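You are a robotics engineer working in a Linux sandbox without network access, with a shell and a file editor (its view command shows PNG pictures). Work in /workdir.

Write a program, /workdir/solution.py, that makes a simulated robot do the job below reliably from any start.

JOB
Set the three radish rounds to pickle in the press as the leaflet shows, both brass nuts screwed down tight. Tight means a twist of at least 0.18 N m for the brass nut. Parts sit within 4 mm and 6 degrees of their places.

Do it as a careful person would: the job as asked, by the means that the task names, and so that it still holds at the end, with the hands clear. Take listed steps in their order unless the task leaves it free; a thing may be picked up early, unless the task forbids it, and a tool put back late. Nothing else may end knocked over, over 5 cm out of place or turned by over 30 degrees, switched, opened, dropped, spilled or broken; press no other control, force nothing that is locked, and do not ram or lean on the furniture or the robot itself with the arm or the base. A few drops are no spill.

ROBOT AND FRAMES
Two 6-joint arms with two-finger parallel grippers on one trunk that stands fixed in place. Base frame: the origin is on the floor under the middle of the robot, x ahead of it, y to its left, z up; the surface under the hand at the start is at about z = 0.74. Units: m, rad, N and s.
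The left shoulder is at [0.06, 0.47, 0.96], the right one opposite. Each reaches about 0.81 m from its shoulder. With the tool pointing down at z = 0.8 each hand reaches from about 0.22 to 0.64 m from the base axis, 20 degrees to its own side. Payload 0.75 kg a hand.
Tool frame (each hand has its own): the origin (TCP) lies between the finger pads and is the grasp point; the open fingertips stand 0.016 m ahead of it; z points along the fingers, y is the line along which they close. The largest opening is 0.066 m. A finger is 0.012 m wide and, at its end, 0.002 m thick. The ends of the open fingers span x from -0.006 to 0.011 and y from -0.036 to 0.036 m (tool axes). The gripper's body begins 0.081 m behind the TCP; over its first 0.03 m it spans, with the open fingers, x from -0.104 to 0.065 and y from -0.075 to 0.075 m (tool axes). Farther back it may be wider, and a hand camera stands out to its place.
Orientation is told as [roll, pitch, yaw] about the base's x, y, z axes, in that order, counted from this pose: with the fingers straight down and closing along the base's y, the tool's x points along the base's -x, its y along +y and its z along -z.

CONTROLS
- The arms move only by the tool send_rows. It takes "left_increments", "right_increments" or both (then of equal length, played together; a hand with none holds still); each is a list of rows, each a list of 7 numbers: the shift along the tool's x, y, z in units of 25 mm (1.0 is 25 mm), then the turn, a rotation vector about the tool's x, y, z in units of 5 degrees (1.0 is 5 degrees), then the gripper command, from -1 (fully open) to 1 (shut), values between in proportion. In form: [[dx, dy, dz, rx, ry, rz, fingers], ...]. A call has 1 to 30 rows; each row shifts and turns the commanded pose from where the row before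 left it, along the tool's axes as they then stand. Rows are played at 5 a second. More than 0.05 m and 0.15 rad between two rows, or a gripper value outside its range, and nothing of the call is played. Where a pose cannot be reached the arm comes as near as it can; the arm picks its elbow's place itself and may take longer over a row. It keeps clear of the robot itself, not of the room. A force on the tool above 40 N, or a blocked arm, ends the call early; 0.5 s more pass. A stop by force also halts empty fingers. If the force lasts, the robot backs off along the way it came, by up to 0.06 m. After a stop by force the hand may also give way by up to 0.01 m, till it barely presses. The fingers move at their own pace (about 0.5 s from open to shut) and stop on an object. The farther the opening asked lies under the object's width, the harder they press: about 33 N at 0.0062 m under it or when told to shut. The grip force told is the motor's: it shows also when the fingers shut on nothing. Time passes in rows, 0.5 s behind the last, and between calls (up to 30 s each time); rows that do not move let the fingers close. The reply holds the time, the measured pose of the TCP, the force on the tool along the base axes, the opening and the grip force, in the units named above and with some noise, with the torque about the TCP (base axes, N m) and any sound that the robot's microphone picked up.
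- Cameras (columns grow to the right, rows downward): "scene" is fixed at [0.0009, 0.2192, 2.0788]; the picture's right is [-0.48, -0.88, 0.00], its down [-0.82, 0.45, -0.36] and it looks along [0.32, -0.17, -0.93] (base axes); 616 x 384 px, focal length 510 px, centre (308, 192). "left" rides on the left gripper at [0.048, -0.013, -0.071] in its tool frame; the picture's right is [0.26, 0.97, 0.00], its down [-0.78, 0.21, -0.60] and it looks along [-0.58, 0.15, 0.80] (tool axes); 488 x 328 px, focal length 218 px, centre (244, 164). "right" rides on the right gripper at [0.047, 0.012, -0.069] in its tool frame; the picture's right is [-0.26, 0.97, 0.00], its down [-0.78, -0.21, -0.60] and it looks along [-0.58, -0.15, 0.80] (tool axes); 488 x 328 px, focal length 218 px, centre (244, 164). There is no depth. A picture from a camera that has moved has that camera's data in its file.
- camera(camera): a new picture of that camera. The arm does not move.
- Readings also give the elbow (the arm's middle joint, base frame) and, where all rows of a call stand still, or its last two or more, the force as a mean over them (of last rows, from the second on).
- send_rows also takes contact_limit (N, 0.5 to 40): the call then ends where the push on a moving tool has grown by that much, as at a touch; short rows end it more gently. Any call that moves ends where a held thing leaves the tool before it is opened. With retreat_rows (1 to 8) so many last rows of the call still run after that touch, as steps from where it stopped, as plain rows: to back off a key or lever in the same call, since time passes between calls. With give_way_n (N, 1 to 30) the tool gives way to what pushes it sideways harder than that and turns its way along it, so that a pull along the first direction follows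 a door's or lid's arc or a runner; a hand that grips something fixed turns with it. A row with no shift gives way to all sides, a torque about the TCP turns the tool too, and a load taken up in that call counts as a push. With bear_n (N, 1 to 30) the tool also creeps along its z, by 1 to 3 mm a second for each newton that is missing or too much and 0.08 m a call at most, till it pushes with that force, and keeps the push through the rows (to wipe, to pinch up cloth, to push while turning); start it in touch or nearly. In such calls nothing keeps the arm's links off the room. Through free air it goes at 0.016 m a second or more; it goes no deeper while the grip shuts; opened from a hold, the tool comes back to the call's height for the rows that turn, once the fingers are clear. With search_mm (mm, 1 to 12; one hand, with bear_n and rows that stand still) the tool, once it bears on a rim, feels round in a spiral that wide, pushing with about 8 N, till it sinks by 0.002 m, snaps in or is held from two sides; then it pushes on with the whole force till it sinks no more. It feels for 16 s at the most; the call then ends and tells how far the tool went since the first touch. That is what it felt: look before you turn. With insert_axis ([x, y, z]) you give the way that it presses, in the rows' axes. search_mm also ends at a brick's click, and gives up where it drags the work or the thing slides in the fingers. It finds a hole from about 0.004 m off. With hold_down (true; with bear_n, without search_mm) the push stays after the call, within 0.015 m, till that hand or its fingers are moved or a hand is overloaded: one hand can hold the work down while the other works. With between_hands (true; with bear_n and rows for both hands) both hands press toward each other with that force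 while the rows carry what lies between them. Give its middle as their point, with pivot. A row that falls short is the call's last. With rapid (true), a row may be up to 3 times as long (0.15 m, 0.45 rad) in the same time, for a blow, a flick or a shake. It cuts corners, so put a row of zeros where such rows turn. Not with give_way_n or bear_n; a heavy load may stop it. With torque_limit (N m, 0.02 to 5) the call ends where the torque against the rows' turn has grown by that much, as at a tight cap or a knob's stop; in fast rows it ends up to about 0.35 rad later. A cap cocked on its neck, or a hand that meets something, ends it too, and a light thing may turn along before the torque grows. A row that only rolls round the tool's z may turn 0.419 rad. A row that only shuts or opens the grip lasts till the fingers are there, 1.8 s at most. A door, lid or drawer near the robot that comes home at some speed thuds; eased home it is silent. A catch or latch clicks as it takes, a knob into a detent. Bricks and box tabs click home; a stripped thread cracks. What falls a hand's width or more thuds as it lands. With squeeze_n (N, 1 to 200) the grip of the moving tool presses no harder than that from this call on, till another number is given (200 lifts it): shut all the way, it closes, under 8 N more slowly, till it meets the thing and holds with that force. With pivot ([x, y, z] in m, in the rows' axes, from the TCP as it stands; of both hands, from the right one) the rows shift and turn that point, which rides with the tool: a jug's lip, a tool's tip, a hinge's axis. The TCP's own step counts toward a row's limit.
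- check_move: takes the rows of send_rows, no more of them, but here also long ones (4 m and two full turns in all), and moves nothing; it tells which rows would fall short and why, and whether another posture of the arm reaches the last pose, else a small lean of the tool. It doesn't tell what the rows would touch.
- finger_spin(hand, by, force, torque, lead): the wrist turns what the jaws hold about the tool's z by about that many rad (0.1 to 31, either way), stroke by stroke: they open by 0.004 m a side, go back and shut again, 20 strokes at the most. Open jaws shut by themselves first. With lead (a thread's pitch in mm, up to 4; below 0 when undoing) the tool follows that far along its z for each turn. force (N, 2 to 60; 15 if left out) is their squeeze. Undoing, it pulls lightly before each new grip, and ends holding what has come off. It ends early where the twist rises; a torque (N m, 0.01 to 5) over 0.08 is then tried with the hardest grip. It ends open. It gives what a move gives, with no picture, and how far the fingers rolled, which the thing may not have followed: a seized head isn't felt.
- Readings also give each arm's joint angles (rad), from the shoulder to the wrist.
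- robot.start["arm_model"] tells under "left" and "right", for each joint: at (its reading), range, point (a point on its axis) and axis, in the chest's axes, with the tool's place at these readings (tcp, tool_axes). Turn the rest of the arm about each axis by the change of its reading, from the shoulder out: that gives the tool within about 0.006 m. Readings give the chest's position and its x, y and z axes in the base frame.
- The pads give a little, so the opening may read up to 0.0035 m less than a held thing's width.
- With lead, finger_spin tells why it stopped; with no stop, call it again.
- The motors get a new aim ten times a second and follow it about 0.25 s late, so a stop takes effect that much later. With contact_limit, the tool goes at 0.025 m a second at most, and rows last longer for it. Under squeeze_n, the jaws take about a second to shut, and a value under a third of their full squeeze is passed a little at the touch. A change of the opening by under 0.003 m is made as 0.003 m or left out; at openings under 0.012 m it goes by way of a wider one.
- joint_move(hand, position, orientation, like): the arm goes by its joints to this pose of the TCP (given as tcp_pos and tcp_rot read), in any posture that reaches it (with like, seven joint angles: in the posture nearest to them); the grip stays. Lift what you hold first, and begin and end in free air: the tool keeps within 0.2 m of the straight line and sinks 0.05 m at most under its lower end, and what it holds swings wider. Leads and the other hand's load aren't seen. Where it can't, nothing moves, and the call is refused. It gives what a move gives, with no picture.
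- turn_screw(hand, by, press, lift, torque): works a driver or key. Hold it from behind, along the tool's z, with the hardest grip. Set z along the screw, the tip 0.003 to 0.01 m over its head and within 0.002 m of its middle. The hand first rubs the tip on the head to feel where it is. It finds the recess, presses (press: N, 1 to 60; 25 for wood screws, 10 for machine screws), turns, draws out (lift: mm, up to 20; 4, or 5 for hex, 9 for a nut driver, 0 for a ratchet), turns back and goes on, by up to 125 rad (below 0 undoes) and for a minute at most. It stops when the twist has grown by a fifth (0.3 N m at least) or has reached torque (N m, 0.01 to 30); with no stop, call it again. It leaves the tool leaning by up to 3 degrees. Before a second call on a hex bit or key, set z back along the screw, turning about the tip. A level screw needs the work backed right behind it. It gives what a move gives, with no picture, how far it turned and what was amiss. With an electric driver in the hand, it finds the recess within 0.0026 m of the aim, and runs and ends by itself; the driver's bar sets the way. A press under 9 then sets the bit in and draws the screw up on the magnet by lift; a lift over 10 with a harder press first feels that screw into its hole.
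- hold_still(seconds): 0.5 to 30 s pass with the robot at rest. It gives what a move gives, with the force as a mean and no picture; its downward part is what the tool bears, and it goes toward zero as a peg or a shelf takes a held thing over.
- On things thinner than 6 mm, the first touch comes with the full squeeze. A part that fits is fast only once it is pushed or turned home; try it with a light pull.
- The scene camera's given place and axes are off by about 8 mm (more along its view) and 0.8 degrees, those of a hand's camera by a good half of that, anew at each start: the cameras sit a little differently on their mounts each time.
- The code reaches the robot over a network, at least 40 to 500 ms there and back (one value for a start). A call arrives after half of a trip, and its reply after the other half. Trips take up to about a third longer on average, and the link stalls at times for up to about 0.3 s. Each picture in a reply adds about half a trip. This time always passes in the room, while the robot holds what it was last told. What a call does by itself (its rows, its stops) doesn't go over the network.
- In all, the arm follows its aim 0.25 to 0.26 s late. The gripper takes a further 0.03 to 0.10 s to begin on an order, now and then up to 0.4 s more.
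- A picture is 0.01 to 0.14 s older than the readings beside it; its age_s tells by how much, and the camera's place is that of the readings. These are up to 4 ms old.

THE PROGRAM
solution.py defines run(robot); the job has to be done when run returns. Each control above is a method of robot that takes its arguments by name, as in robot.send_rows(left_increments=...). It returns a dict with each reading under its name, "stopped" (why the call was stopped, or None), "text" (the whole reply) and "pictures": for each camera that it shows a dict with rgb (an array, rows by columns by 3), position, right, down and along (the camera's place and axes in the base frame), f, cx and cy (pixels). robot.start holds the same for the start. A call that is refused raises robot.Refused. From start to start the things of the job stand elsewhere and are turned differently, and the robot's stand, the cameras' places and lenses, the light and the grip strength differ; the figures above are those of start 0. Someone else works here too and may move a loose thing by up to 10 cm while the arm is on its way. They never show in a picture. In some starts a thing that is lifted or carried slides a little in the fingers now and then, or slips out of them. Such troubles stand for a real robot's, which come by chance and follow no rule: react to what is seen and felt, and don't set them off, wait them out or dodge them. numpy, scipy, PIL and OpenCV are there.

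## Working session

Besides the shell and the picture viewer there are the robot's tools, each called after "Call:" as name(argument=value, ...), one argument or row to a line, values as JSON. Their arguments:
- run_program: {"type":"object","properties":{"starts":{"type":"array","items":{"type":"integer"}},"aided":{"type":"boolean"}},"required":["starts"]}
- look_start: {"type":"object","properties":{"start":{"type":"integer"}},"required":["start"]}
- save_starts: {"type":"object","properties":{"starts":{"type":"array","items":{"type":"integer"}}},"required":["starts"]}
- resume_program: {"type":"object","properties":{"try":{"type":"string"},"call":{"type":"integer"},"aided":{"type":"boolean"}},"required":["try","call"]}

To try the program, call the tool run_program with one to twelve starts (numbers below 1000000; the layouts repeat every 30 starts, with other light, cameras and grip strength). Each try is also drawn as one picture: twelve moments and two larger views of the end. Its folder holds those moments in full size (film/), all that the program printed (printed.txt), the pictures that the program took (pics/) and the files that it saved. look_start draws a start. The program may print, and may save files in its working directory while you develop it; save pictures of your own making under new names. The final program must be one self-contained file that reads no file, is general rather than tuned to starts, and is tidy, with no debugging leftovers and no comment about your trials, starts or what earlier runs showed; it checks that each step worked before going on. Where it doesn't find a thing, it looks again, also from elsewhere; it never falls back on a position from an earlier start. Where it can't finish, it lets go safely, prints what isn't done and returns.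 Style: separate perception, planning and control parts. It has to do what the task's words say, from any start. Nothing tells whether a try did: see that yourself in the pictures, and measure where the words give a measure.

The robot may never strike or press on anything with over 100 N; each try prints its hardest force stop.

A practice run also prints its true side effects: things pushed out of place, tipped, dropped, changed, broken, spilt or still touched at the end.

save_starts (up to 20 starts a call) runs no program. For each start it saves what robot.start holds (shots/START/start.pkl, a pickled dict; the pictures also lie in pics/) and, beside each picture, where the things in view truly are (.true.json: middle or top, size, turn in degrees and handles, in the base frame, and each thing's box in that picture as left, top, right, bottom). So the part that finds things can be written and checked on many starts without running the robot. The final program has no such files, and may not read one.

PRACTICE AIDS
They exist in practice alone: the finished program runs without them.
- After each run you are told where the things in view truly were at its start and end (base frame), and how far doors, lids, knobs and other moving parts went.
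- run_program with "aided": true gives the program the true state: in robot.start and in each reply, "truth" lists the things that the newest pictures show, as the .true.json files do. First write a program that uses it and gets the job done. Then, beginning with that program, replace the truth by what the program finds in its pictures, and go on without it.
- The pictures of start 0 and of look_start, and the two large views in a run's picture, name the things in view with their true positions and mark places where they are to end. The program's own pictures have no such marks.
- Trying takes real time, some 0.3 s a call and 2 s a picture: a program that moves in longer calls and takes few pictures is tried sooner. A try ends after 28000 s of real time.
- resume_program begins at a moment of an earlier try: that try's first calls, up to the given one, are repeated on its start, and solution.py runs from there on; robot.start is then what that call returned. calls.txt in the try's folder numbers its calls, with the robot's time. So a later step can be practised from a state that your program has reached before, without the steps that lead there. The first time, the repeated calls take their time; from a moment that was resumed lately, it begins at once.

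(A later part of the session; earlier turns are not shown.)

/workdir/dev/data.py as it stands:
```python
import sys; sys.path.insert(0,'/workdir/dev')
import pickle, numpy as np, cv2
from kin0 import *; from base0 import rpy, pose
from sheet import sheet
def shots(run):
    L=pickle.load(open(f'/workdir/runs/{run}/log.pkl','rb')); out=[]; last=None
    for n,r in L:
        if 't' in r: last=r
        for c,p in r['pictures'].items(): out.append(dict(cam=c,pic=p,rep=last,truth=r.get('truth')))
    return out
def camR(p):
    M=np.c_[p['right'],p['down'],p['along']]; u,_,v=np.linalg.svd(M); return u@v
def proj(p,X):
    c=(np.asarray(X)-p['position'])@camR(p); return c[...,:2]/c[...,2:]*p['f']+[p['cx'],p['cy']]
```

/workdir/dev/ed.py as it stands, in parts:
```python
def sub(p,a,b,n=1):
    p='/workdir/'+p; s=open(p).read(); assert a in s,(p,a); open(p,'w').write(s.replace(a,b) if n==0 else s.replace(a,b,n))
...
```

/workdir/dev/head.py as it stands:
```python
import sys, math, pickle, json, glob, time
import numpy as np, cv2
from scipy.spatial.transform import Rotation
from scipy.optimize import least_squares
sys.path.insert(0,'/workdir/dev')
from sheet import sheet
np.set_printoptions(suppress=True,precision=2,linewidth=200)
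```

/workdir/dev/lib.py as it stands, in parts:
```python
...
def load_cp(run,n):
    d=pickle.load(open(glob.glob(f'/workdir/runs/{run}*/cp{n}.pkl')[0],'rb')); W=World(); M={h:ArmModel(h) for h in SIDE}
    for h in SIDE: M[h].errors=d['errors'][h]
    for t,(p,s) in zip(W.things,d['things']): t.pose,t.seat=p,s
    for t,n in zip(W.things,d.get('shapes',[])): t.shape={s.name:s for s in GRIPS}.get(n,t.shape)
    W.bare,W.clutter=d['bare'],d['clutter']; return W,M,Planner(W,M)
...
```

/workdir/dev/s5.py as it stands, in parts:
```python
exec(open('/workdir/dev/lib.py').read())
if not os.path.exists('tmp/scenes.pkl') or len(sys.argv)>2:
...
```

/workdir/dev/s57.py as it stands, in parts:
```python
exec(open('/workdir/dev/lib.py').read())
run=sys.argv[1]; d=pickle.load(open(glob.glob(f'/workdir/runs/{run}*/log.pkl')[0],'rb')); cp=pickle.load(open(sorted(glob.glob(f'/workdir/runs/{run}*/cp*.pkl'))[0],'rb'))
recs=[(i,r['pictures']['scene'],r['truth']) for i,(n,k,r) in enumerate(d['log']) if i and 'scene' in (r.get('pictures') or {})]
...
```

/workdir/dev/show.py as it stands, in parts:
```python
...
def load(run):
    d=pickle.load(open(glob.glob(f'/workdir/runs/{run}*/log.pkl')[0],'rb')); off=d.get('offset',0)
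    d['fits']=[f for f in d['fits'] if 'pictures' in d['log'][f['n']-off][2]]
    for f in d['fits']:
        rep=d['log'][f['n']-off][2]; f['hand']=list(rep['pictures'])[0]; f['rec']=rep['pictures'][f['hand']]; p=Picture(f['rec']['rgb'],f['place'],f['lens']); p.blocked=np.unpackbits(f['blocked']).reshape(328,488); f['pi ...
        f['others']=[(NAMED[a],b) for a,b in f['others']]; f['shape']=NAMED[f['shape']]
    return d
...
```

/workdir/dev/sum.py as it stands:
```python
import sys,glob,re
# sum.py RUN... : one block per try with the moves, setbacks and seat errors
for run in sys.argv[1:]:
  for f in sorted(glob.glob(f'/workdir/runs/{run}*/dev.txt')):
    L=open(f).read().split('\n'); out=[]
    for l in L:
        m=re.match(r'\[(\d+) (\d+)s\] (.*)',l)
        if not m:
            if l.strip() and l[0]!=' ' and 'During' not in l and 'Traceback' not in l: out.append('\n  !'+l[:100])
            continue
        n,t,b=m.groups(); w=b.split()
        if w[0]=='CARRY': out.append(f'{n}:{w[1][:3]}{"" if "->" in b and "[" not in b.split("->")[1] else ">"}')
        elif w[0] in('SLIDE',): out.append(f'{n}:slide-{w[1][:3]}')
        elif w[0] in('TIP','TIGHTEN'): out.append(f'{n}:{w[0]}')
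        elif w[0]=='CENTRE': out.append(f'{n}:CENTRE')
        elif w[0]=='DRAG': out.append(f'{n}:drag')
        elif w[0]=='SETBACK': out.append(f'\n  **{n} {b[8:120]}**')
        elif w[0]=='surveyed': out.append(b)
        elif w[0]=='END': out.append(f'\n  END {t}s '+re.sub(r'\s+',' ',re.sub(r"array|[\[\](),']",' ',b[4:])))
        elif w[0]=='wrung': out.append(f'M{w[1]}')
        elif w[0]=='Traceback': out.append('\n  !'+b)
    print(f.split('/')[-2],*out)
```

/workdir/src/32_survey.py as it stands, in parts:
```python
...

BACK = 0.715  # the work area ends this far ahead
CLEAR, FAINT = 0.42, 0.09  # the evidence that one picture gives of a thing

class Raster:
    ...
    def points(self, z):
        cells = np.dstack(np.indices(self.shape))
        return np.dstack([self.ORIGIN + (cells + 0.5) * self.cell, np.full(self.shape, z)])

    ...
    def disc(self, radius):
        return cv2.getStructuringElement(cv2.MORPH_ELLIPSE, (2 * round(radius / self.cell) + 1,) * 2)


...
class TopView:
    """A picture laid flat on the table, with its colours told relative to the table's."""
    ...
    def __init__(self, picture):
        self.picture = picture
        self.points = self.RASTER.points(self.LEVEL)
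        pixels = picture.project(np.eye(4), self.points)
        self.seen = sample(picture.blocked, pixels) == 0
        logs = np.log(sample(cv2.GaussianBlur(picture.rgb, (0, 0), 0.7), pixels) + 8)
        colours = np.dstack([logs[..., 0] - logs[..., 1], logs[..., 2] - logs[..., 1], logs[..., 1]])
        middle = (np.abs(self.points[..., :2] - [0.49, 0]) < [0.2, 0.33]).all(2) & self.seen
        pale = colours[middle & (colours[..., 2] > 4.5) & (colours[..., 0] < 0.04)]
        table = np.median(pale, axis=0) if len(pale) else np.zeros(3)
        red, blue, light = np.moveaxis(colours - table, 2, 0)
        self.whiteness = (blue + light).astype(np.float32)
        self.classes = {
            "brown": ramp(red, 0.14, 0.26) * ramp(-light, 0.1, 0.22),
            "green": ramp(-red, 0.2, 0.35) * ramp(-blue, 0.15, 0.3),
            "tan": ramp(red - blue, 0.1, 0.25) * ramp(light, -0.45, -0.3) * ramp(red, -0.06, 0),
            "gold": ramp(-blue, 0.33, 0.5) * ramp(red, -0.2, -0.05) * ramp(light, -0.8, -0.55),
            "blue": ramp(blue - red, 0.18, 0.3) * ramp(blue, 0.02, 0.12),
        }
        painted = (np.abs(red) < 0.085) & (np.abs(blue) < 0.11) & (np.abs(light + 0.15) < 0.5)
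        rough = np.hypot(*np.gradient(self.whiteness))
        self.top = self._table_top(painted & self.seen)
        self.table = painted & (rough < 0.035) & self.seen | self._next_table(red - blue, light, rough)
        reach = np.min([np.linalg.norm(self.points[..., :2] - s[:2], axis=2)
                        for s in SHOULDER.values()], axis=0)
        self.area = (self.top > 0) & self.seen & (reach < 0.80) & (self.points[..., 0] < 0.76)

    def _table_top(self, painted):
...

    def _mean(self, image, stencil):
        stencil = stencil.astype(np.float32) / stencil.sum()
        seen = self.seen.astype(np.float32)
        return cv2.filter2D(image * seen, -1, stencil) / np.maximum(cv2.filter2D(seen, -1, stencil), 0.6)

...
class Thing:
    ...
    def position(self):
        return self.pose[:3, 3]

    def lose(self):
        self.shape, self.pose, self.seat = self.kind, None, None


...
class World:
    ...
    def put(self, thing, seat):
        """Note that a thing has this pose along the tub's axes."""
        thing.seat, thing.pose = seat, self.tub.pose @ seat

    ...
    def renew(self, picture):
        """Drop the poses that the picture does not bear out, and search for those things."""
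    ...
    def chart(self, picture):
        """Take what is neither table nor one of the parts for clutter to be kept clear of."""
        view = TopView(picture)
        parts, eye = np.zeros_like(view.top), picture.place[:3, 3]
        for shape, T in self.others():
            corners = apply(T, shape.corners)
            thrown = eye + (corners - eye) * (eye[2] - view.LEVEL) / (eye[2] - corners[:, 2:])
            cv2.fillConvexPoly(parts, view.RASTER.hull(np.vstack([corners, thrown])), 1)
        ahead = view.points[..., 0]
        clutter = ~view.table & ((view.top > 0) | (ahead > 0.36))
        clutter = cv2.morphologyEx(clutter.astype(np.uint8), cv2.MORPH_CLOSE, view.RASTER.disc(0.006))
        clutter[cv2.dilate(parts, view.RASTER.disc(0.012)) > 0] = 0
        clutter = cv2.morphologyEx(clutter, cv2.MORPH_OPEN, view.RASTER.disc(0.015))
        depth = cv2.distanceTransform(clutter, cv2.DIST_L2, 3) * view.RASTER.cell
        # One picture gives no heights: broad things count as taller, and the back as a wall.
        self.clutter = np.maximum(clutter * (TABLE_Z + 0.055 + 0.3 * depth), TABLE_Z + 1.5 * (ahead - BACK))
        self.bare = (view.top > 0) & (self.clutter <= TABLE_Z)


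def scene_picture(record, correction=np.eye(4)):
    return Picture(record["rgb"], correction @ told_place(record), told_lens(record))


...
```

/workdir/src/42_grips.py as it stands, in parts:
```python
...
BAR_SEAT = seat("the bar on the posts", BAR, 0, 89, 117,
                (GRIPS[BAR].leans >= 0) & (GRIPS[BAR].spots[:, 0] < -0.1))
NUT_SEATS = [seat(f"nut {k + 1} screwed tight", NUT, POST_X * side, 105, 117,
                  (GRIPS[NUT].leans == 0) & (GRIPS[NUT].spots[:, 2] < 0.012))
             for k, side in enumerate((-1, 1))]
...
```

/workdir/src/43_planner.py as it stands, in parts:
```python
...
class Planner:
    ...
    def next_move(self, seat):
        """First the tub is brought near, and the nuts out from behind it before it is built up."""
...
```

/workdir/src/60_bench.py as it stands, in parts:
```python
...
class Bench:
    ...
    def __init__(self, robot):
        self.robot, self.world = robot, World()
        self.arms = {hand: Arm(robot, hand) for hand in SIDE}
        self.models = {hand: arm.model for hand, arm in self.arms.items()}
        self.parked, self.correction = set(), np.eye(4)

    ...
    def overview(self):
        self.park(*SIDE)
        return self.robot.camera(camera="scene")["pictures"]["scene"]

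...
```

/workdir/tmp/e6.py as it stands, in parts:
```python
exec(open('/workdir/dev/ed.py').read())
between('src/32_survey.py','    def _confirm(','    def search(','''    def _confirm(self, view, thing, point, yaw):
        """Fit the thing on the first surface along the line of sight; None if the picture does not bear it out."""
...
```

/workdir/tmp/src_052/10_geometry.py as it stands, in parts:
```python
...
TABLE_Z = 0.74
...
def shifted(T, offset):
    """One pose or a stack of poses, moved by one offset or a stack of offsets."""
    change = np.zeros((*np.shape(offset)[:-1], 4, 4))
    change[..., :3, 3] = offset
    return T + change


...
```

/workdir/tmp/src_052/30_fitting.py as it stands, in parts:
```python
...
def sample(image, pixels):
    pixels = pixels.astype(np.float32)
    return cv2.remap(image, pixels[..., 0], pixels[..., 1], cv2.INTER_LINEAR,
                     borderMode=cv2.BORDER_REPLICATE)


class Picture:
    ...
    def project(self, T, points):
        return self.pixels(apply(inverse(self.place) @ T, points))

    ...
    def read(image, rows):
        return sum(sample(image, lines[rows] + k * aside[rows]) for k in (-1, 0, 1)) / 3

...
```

```bash
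cd /workdir; python dev/sum.py 055 | cut -c1-330; grep -n -B22 -A8 "held thing left" runs/055_start32/dev.txt | cut -c1-170; grep -n "left the tool" runs/055_start32/calls.txt | head -3
```

```text
055_start32 surveyed [] [3, -1, 6, 4, 4, 5, 5, 4, 5, 5] 51:drag 72:drag 95:gri 138:rad 
  **146 the radish round is not where it was** 152:rad 195:rad 235:rad 276:nut> 
  **290 the right arm stopped short (stopped in row 7 (right hand): the held thing left the tool; the commanded pose is ** 299:bar> 324:nut> 348:slide-pla 368:pla 402:bar 
  **437 no way is seen to get nut 1 screwed tight** 
  **444 no way is seen to get nut 1 screwed tight** 
  **473 no way is seen to get nut 1 screwed tight** 
  **474 no way is seen to get nut 1 screwed tight** 
  !<run_path>.Setback: no way is seen to get nut 1 screwed tight 
  !AssertionError
055_start36 surveyed [] [3, -1, 4, 2, 2, 6, 3, 5, 1, 0] 24:drag 44:drag 67:gri 106:rad 151:rad> 179:rad 
  **184 the radish round is not where it was** 190:rad 226:CENTRE 228:rad 268:nut> 296:slide-pla 319:slide-pla 339:pla 376:bar 412:nut M0.35 514:nut M0.33 
  END 1167s  gri rad pla -1. -1. 49. 0 bar 1. -1. 90. 0 nut 108. 1. 107.2 0 -108. -1. 107.2 0 
055_start44 surveyed [] [5, -1, 4, 6, 3, 5, 1, 3, 3, 5] 24:drag 44:drag 68:gri 111:rad 148:rad 189:rad> 214:rad 254:nut> 281:slide-pla 302:pla 339:bar 377:nut M0.09 M0.36 520:nut M0.1 M0.33 
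  END 1030s  gri 2.1 -1.9 22.5 0 rad pla -1.1 0.9 49. 0 bar 0.9 1.1 90. 0 nut 108.1 0.7 107.2 0 -107.2 0.4 107.2 0 
055_start47 surveyed [] [5, -1, 8, 5, 6, 7, 8, 9, 5, 4] 24:slide-cut 40:gri> 65:drag 87:drag 113:drag 140:gri 
  **147 the grid is not where it was** 152:gri 193:rad> 222:rad 262:rad> 288:rad 326:rad 365:nut> 391:slide-pla 412:slide-pla 430:pla 466:bar 505:nut M0.09 M0.33 622:nut M0.1 M0.35 
  END 1260s  gri -2. -2. 22.5 0 rad pla 0. 0. 49. 0 bar 1. -1. 90. 0 nut -108. -1. 107.2 0 108. 0. 107.2 0 
055_start66 surveyed [] [5, -1, 6, 5, 4, 2, 6, 5, 3, 4] 25:drag 45:drag 69:gri 109:rad 153:rad> 181:rad 221:rad 266:nut> 294:slide-pla 315:slide-pla 334:pla 368:bar 404:nut M0.34 506:nut M0.35 
  END 1168s  gri -0. -2. 22.5 0 rad pla -0. -1. 49. 0 bar 1. -1. 90. 0 nut 108. -0.9 107.2 0 -108. 0.9 107.2 0 
055_start69 surveyed [] [2, -1, 2, 4, 1, 2, 2, 1, 1, 2] 24:bar> 
  **28 the bar is not where it was** 33:drag 55:gri 99:rad 139:rad 182:rad 221:nut> 247:slide-pla 267:pla 303:bar> 330:bar 
  **343 the right arm stopped short (stopped in row 5 (right hand): the held thing left the tool; the commanded pose is ** 352:bar 386:nut M0.36 484:nut M0.37 
  END 1064s  gri 0. 0. 22.5 0 rad pla -1. 0. 49. 0 bar -1. 0. 90. 0 nut -108. 1. 107.2 0 108. 0. 107.2 0 
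163-[263 490s]    descend l 4 [1.1 0.4 1.8]   1.5/1 0.1/2 0.5/1 1.1/0
164-[264 490s]    fit radis 1.01/55 [ 0.4 -0.1 -0.4] [-0.  0.  0.] err [-1.1  4.4 -2.9] yaw 0.0 tilt 0.2/0
165-[265 491s]    settle l 1 [ 0.7  0.2 -4.7]  
166-[269 496s]    descend l 4 [ 2.5 10.6 -0.5] [ 0.1  0.1 -0. ]  0.3/-0 0.7/2 1.1/4
167-[270 497s]    settle l 1 [ 0.4 -1.  -1.9]  
168-[271 498s]    fingers 51 -> 51.0 0.1
169-[276 504s]    fit tub 0.99/112 [-1.   0.1 -0.1] [-0.1 -0.4 -0.1] err [-0.1  2.3 -0.5] yaw -0.2 tilt 0.4/0
170-[276 504s]    fit tub 0.99/112 [-1.   0.1 -0.1] [-0.1 -0.4 -0.1] err [-0.1  2.3 -0.5] yaw -0.2 tilt 0.4/0
171-[276 504s]    fit radis 1.01/72 [-1.1  0.   0. ] [ 0. -0. -0.] err [-0.9  2.4 -0.2] yaw 0.0 tilt 0.4/0
172-[276 504s]   SEAT est [-1.1  0.   0. ] true [(array([-56. ,  -1. ,  27.5]), 0), (array([ 1. , -2. , 27.5]), 0), (array([55. , -1. , 27.5]), 0)]
173-[276 504s] CARRY nut right lean 40 merit 3.5 [ 665.7 -130.1] -> [375.   5.]
174-[280 522s]    fit nut 0.91/56 [-2.3 -3.  -1.4] [0.1 0.1 5.9] err [-1.8  1.1 -2.7] yaw 0.0 tilt 0.1/0
175-[280 522s]    fit uptur 0.58/58 [-2.7 -3.1 -0.5] [-0.  -0.1 -3.1] err [-2.1  0.9 -0.5] yaw 0.0 tilt 0.1/0
176-[280 522s]    fit nut 0.90/56 [-1.6 -3.2 -1.9] [ 0.1  0.1 -1. ] err [-1.1  1.3 -3.2] yaw 0.0 tilt 0.1/0
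177-[281 525s]    settle r 0 [ 1.6 -2.4 -1.9]  
178-[282 525s]    fit nut 0.89/55 [ 0.2  0.4 -0.5] [ 0.1  0.1 -0. ] err [-1.1  1.7 -3.6] yaw 0.0 tilt 0.2/0
179-[283 528s]    fingers 44 -> 43.7 0.0
180-[283 528s]    settle r 0 [ 0.8  0.  -1.5]  
181-[285 530s]    descend r 2 [ 1.6 -0.4  7.6]   1.2/2 1.6/2
182-[286 531s]    fingers 0 -> 28.1 33.5
183-[289 534s]    fit nut 0.75/38 [ 0.4 -0.1 -0.5] [ 0. -0. -0.] err [-1.   2.2 -3.7] yaw 0.0 tilt 0.2/0
184-[289 534s]    fit nut 0.75/38 [ 1.6 -0.2 -0.9] [ 0.  -0.1 -0. ] err [ 0.1  2.7 -4.1] yaw 0.0 tilt 0.3/0
185:[290 536s] SETBACK the right arm stopped short (stopped in row 7 (right hand): the held thing left the tool; the commanded pose is now the measured one)
186-[293 540s]    fingers 6 -> 6.0 0.1
187-[299 552s] CARRY bar right lean 8 merit 4.3 [ 559.8 -231.7] -> [ 555. -235.]
188-[301 561s]    fit bar 1.01/185 [ 0.1 -3.1 -3.9] [-0.6 -0.7  0.3] err [-0.5  2.4 -3.9] yaw 0.5 tilt 0.9/0
189-[301 561s]    fit bar 1.01/185 [ 0.1 -3.1 -3.9] [-0.6 -0.7  0.3] err [-0.5  2.4 -3.9] yaw 0.5 tilt 0.9/0
190-[302 563s]    settle r 0 [ 1.2 -0.8 -1.7]  
191-[303 563s]    fit bar 1.01/136 [-0.2 -0.1  0.3] [ 0.1  0.6 -0.1] err [-0.5  2.3 -3.6] yaw 0.4 tilt 0.6/0
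192-[304 565s]    fingers 48 -> 48.1 0.1
193-[304 565s]    settle r 0 [0.9 0.  0.2]  
```

View /workdir/runs/055_start32/film.png

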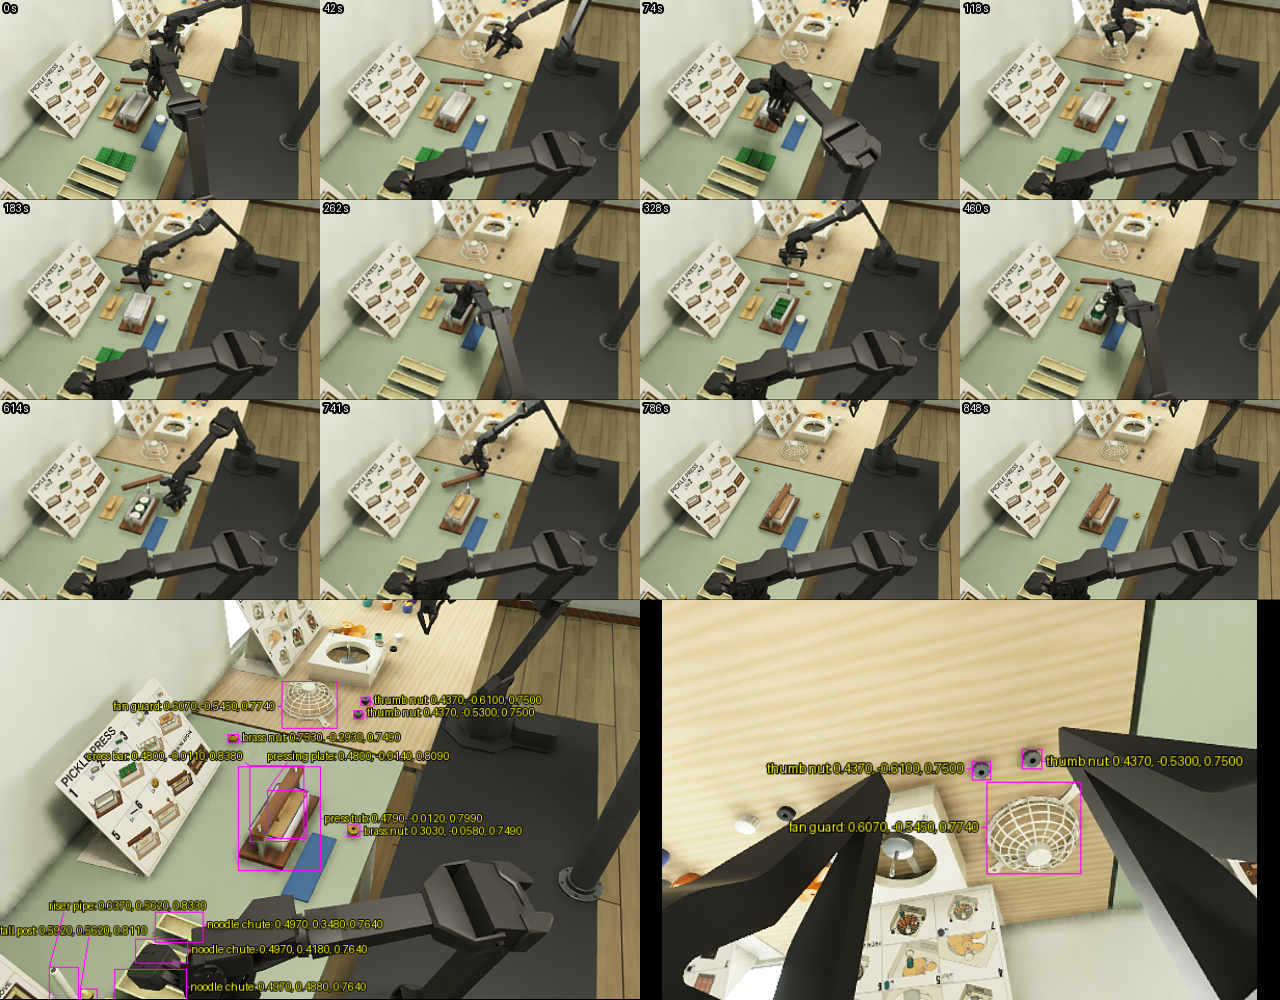

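```bash
cd /workdir; python dev/trace.py 055_start32 287 293 | cut -c1-190; cat > tmp/e.py <<'E'
exec(open('/workdir/dev/ed.py').read())
f='src/32_survey.py'
sub(f,'''BACK = 0.715  # the work area ends this far ahead
''','''BACK = 0.715  # what stands farther ahead than this is tall
''')
sub(f,'''        self.area = (self.top > 0) & self.seen & (reach < 0.80) & (self.points[..., 0] < 0.76)
''','''        self.backing = self._backing()
        self.area = (self.top > 0) & self.seen & (reach < 0.80) & ~(self.backing & (self.points[..., 0] > 0.76))
''')
sub(f,'''    def _mean(self, image, stencil):''','''    def _backing(self):
        """Where something broad, such as the leaflet with its blank margins, stands at the back."""
        covered = (~self.table & (self.points[..., 0] > BACK - 0.03)).astype(np.uint8)
        covered = cv2.morphologyEx(covered, cv2.MORPH_CLOSE, self.RASTER.disc(0.012))
        covered = cv2.morphologyEx(covered, cv2.MORPH_OPEN, self.RASTER.disc(0.024))
        return cv2.dilate(covered, cv2.resize(self.RASTER.disc(0.09), None, fx=0.4, fy=1)) > 0

    def _mean(self, image, stencil):''')
sub(f,'''        # One picture gives no heights: broad things count as taller, and the back as a wall.
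        self.clutter = np.maximum(clutter * (TABLE_Z + 0.055 + 0.3 * depth), TABLE_Z + 1.5 * (ahead - BACK))
''','''        # One picture gives no heights: broad things count as taller, and those at the back as a wall.
        self.clutter = np.maximum(clutter * (TABLE_Z + 0.055 + 0.3 * depth),
                                  view.backing * (TABLE_Z + 1.5 * (ahead - BACK)))
''')
E
python tmp/e.py; python dev/s5.py "sorted(recs)[-25:]+[29,23,19,14,3]" 1
```

```text
287 r 2 daim [ -1 -12   5  -2  -5   5] dq [  1   0   0 -10  -7  11] lag [ -2 -24 -13   5   0  -5] [ 664.8 -135.1  760.7] F [0 0 0] 
288 r 4 daim [  1 -64  19 -10  32  11] dq [  0 -40   9   6  33  -5] lag [ -1 -48  -3 -11  -2  12] [ 664.6 -134.6  780.7] F [ 4  3 -3] 
290 r 30 daim [  0 -91 -17   4 161  -4] dq [  -1 -139  -20   -7  159    8] lag [0 0 0 0 0 0] [ 665.2 -135.6  864.5] F [ 0  0 -2] stopped in row 7 (right hand): the held thing left the tool; 
291 r 2 daim [0 0 0 0 0 0] dq [ 0  1 -2  2  2  1] lag [ 0 -1  2 -2 -2 -1] [ 665.1 -135.3  864.6] F [0 0 0] 
292 r 8 daim [   0  -70 -102    1  155    3] dq [  0 -58 -74   1 142   1] lag [  0 -12 -26  -2  11   1] [ 663.3 -135.9  917.5] F [ 0 -1 -2] 
293 r 1 daim [0 0 0 0 0 0] dq [ 0 -3  3  0  0  0] lag [  0  -9 -30  -2  11   1] [ 662.9 -136.3  918.4] F [ 0  0 -2] 
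[0, 1, 2, 3, 4, 5, 6, 7, 8, 9, 10, 11, 12, 13, 14, 15, 16, 17, 18, 19, 20, 21, 22, 23, 24, 25, 26, 29, 30, 32, 33, 36, 38, 41, 44, 47, 49, 53, 57, 58, 60, 61, 65, 66, 69]
```

View /workdir/tmp/a.png

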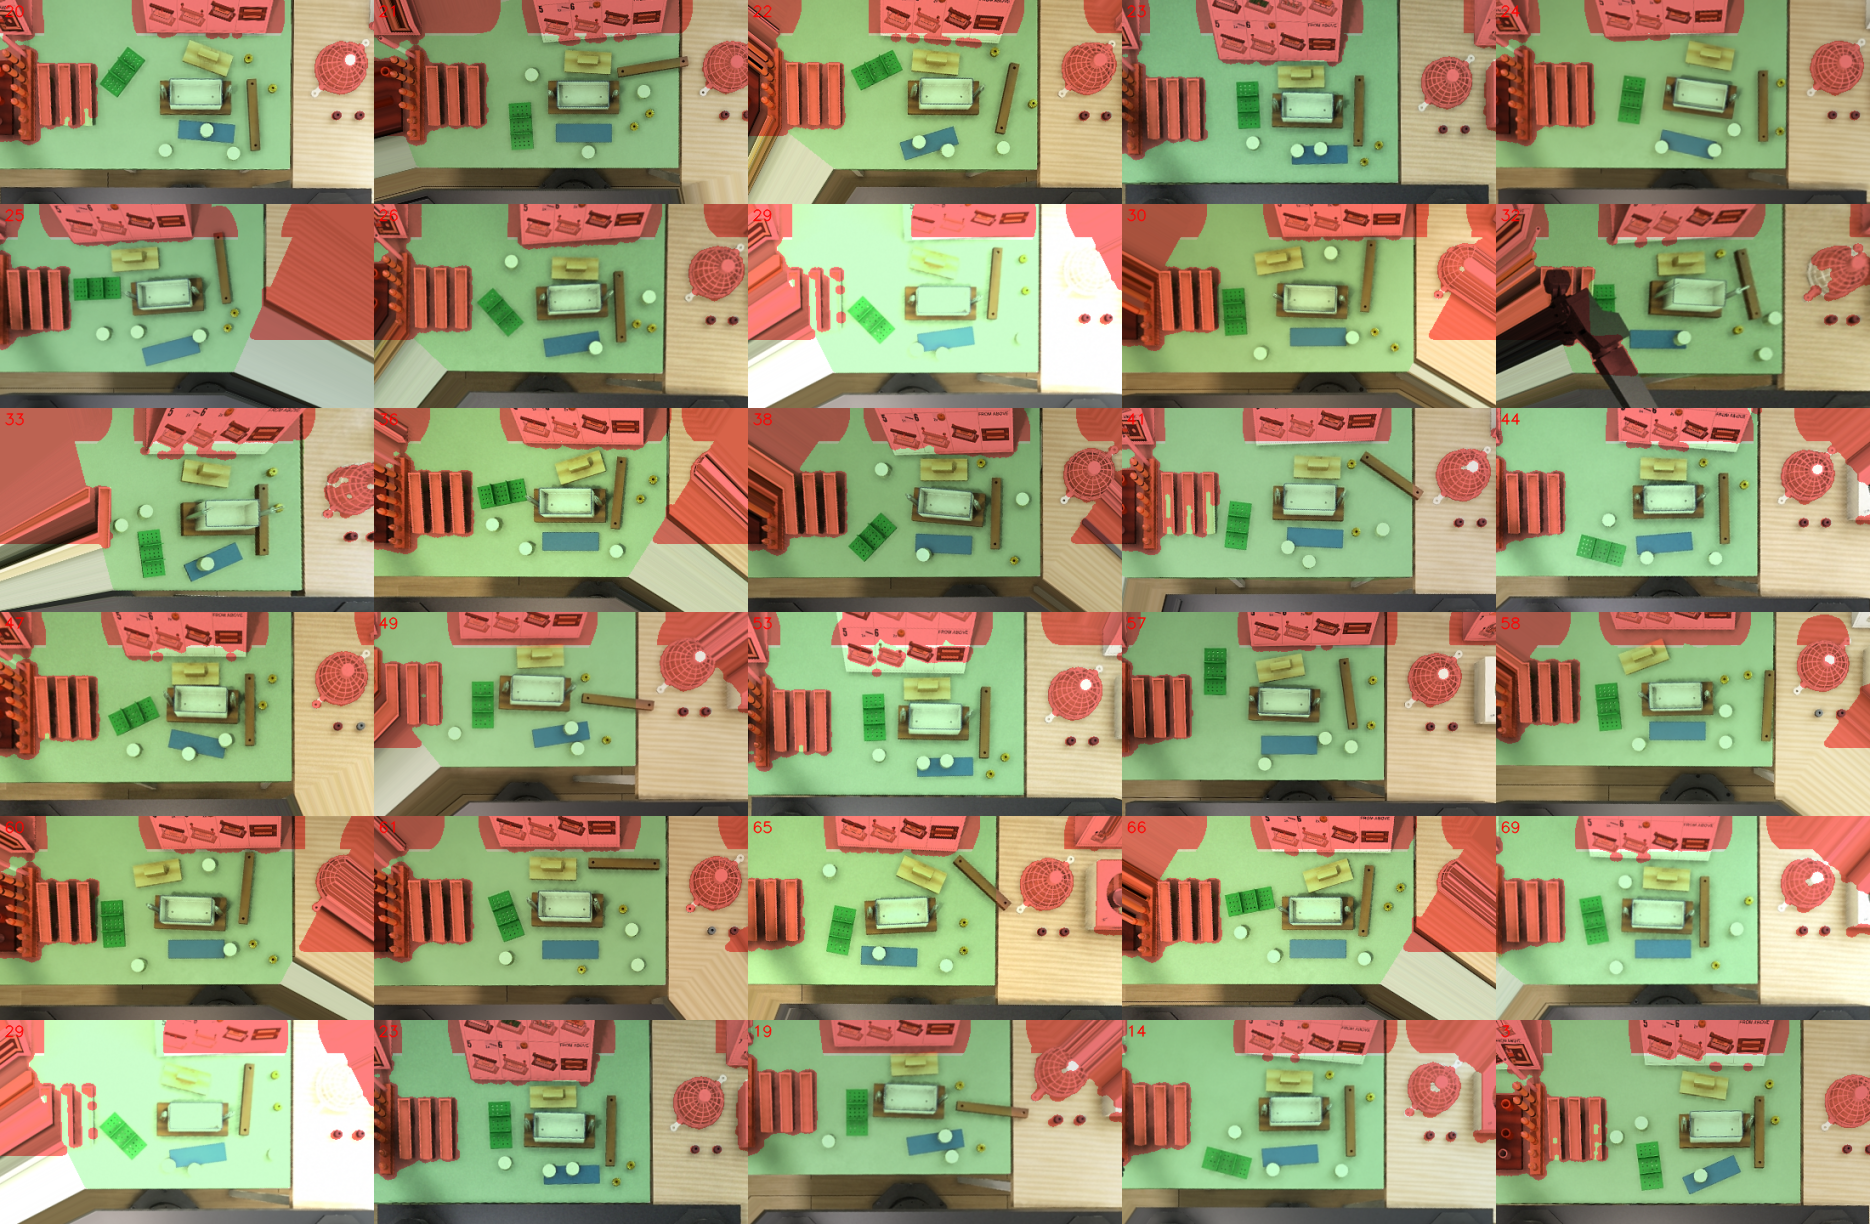

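```bash
cd /workdir; ls runs/055_start32/cp*; cat > dev/q4.py <<'E'
exec(open('/workdir/dev/lib.py').read())
run='055_start32'; d=pickle.load(open(glob.glob(f'/workdir/runs/{run}*/log.pkl')[0],'rb')); cp=pickle.load(open(f'/workdir/runs/{run}/cp402.pkl','rb'))
W,M,P=load_cp(run,402); W.put(W.bar,BAR_SEAT.pose)
recs=[(i,r['pictures']['scene'],r['truth']) for i,(n,k,r) in enumerate(d['log']) if i and 'scene' in (r.get('pictures') or {})]
print([(t.position) for t in W.nuts if t.pose is not None])
for t in W.nuts: t.lose()
pic=scene_picture(recs[-1][1],cp['correction']); W.renew(pic); W.chart(pic); print([(t.position) for t in W.nuts if t.pose is not None])
nut=max(W.nuts,key=lambda t:t.position[0]); base=nut.pose
for dx,dy in ((0,0),(.01,0),(.02,0),(0,.02),(0,.04),(0,-.03),(-.02,.05)):
    nut.pose=shifted(base,[dx,dy,0]); m=P.next_move(NUT_SEATS[0]); print(dx,dy,type(m).__name__,m and getattr(m,'merit',0),m and hasattr(m,'grip') and np.degrees(np.arcsin(m.grip[2,0])).round())
v=TopView(pic); im=sample(pic.rgb,pic.project(np.eye(4),v.points))[...,::-1].astype(np.uint8).copy(); c=W.clutter>TABLE_Z+.01; im[c]=im[c]*[.5,.5,1]
cv2.imwrite('tmp/a.png',cv2.resize(im[::-1,::-1],None,fx=2,fy=2))
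E
python dev/q4.py
```

```text
runs/055_start32/cp138.pkl
runs/055_start32/cp152.pkl
runs/055_start32/cp195.pkl
runs/055_start32/cp235.pkl
runs/055_start32/cp276.pkl
runs/055_start32/cp299.pkl
runs/055_start32/cp324.pkl
runs/055_start32/cp348.pkl
runs/055_start32/cp368.pkl
runs/055_start32/cp402.pkl
runs/055_start32/cp51.pkl
runs/055_start32/cp72.pkl
runs/055_start32/cp95.pkl
[array([ 0.3 , -0.05,  0.74]), array([ 0.75, -0.28,  0.74])]
[array([ 0.75, -0.28,  0.74]), array([ 0.3 , -0.06,  0.74])]
0 0 Slide 0 False
0.01 0 Slide 0 False
0.02 0 Slide 0 False
0 0.02 NoneType None None
0 0.04 NoneType None None
0 -0.03 Carry 3.418414374329462 -45.0
-0.02 0.05 NoneType None None
```

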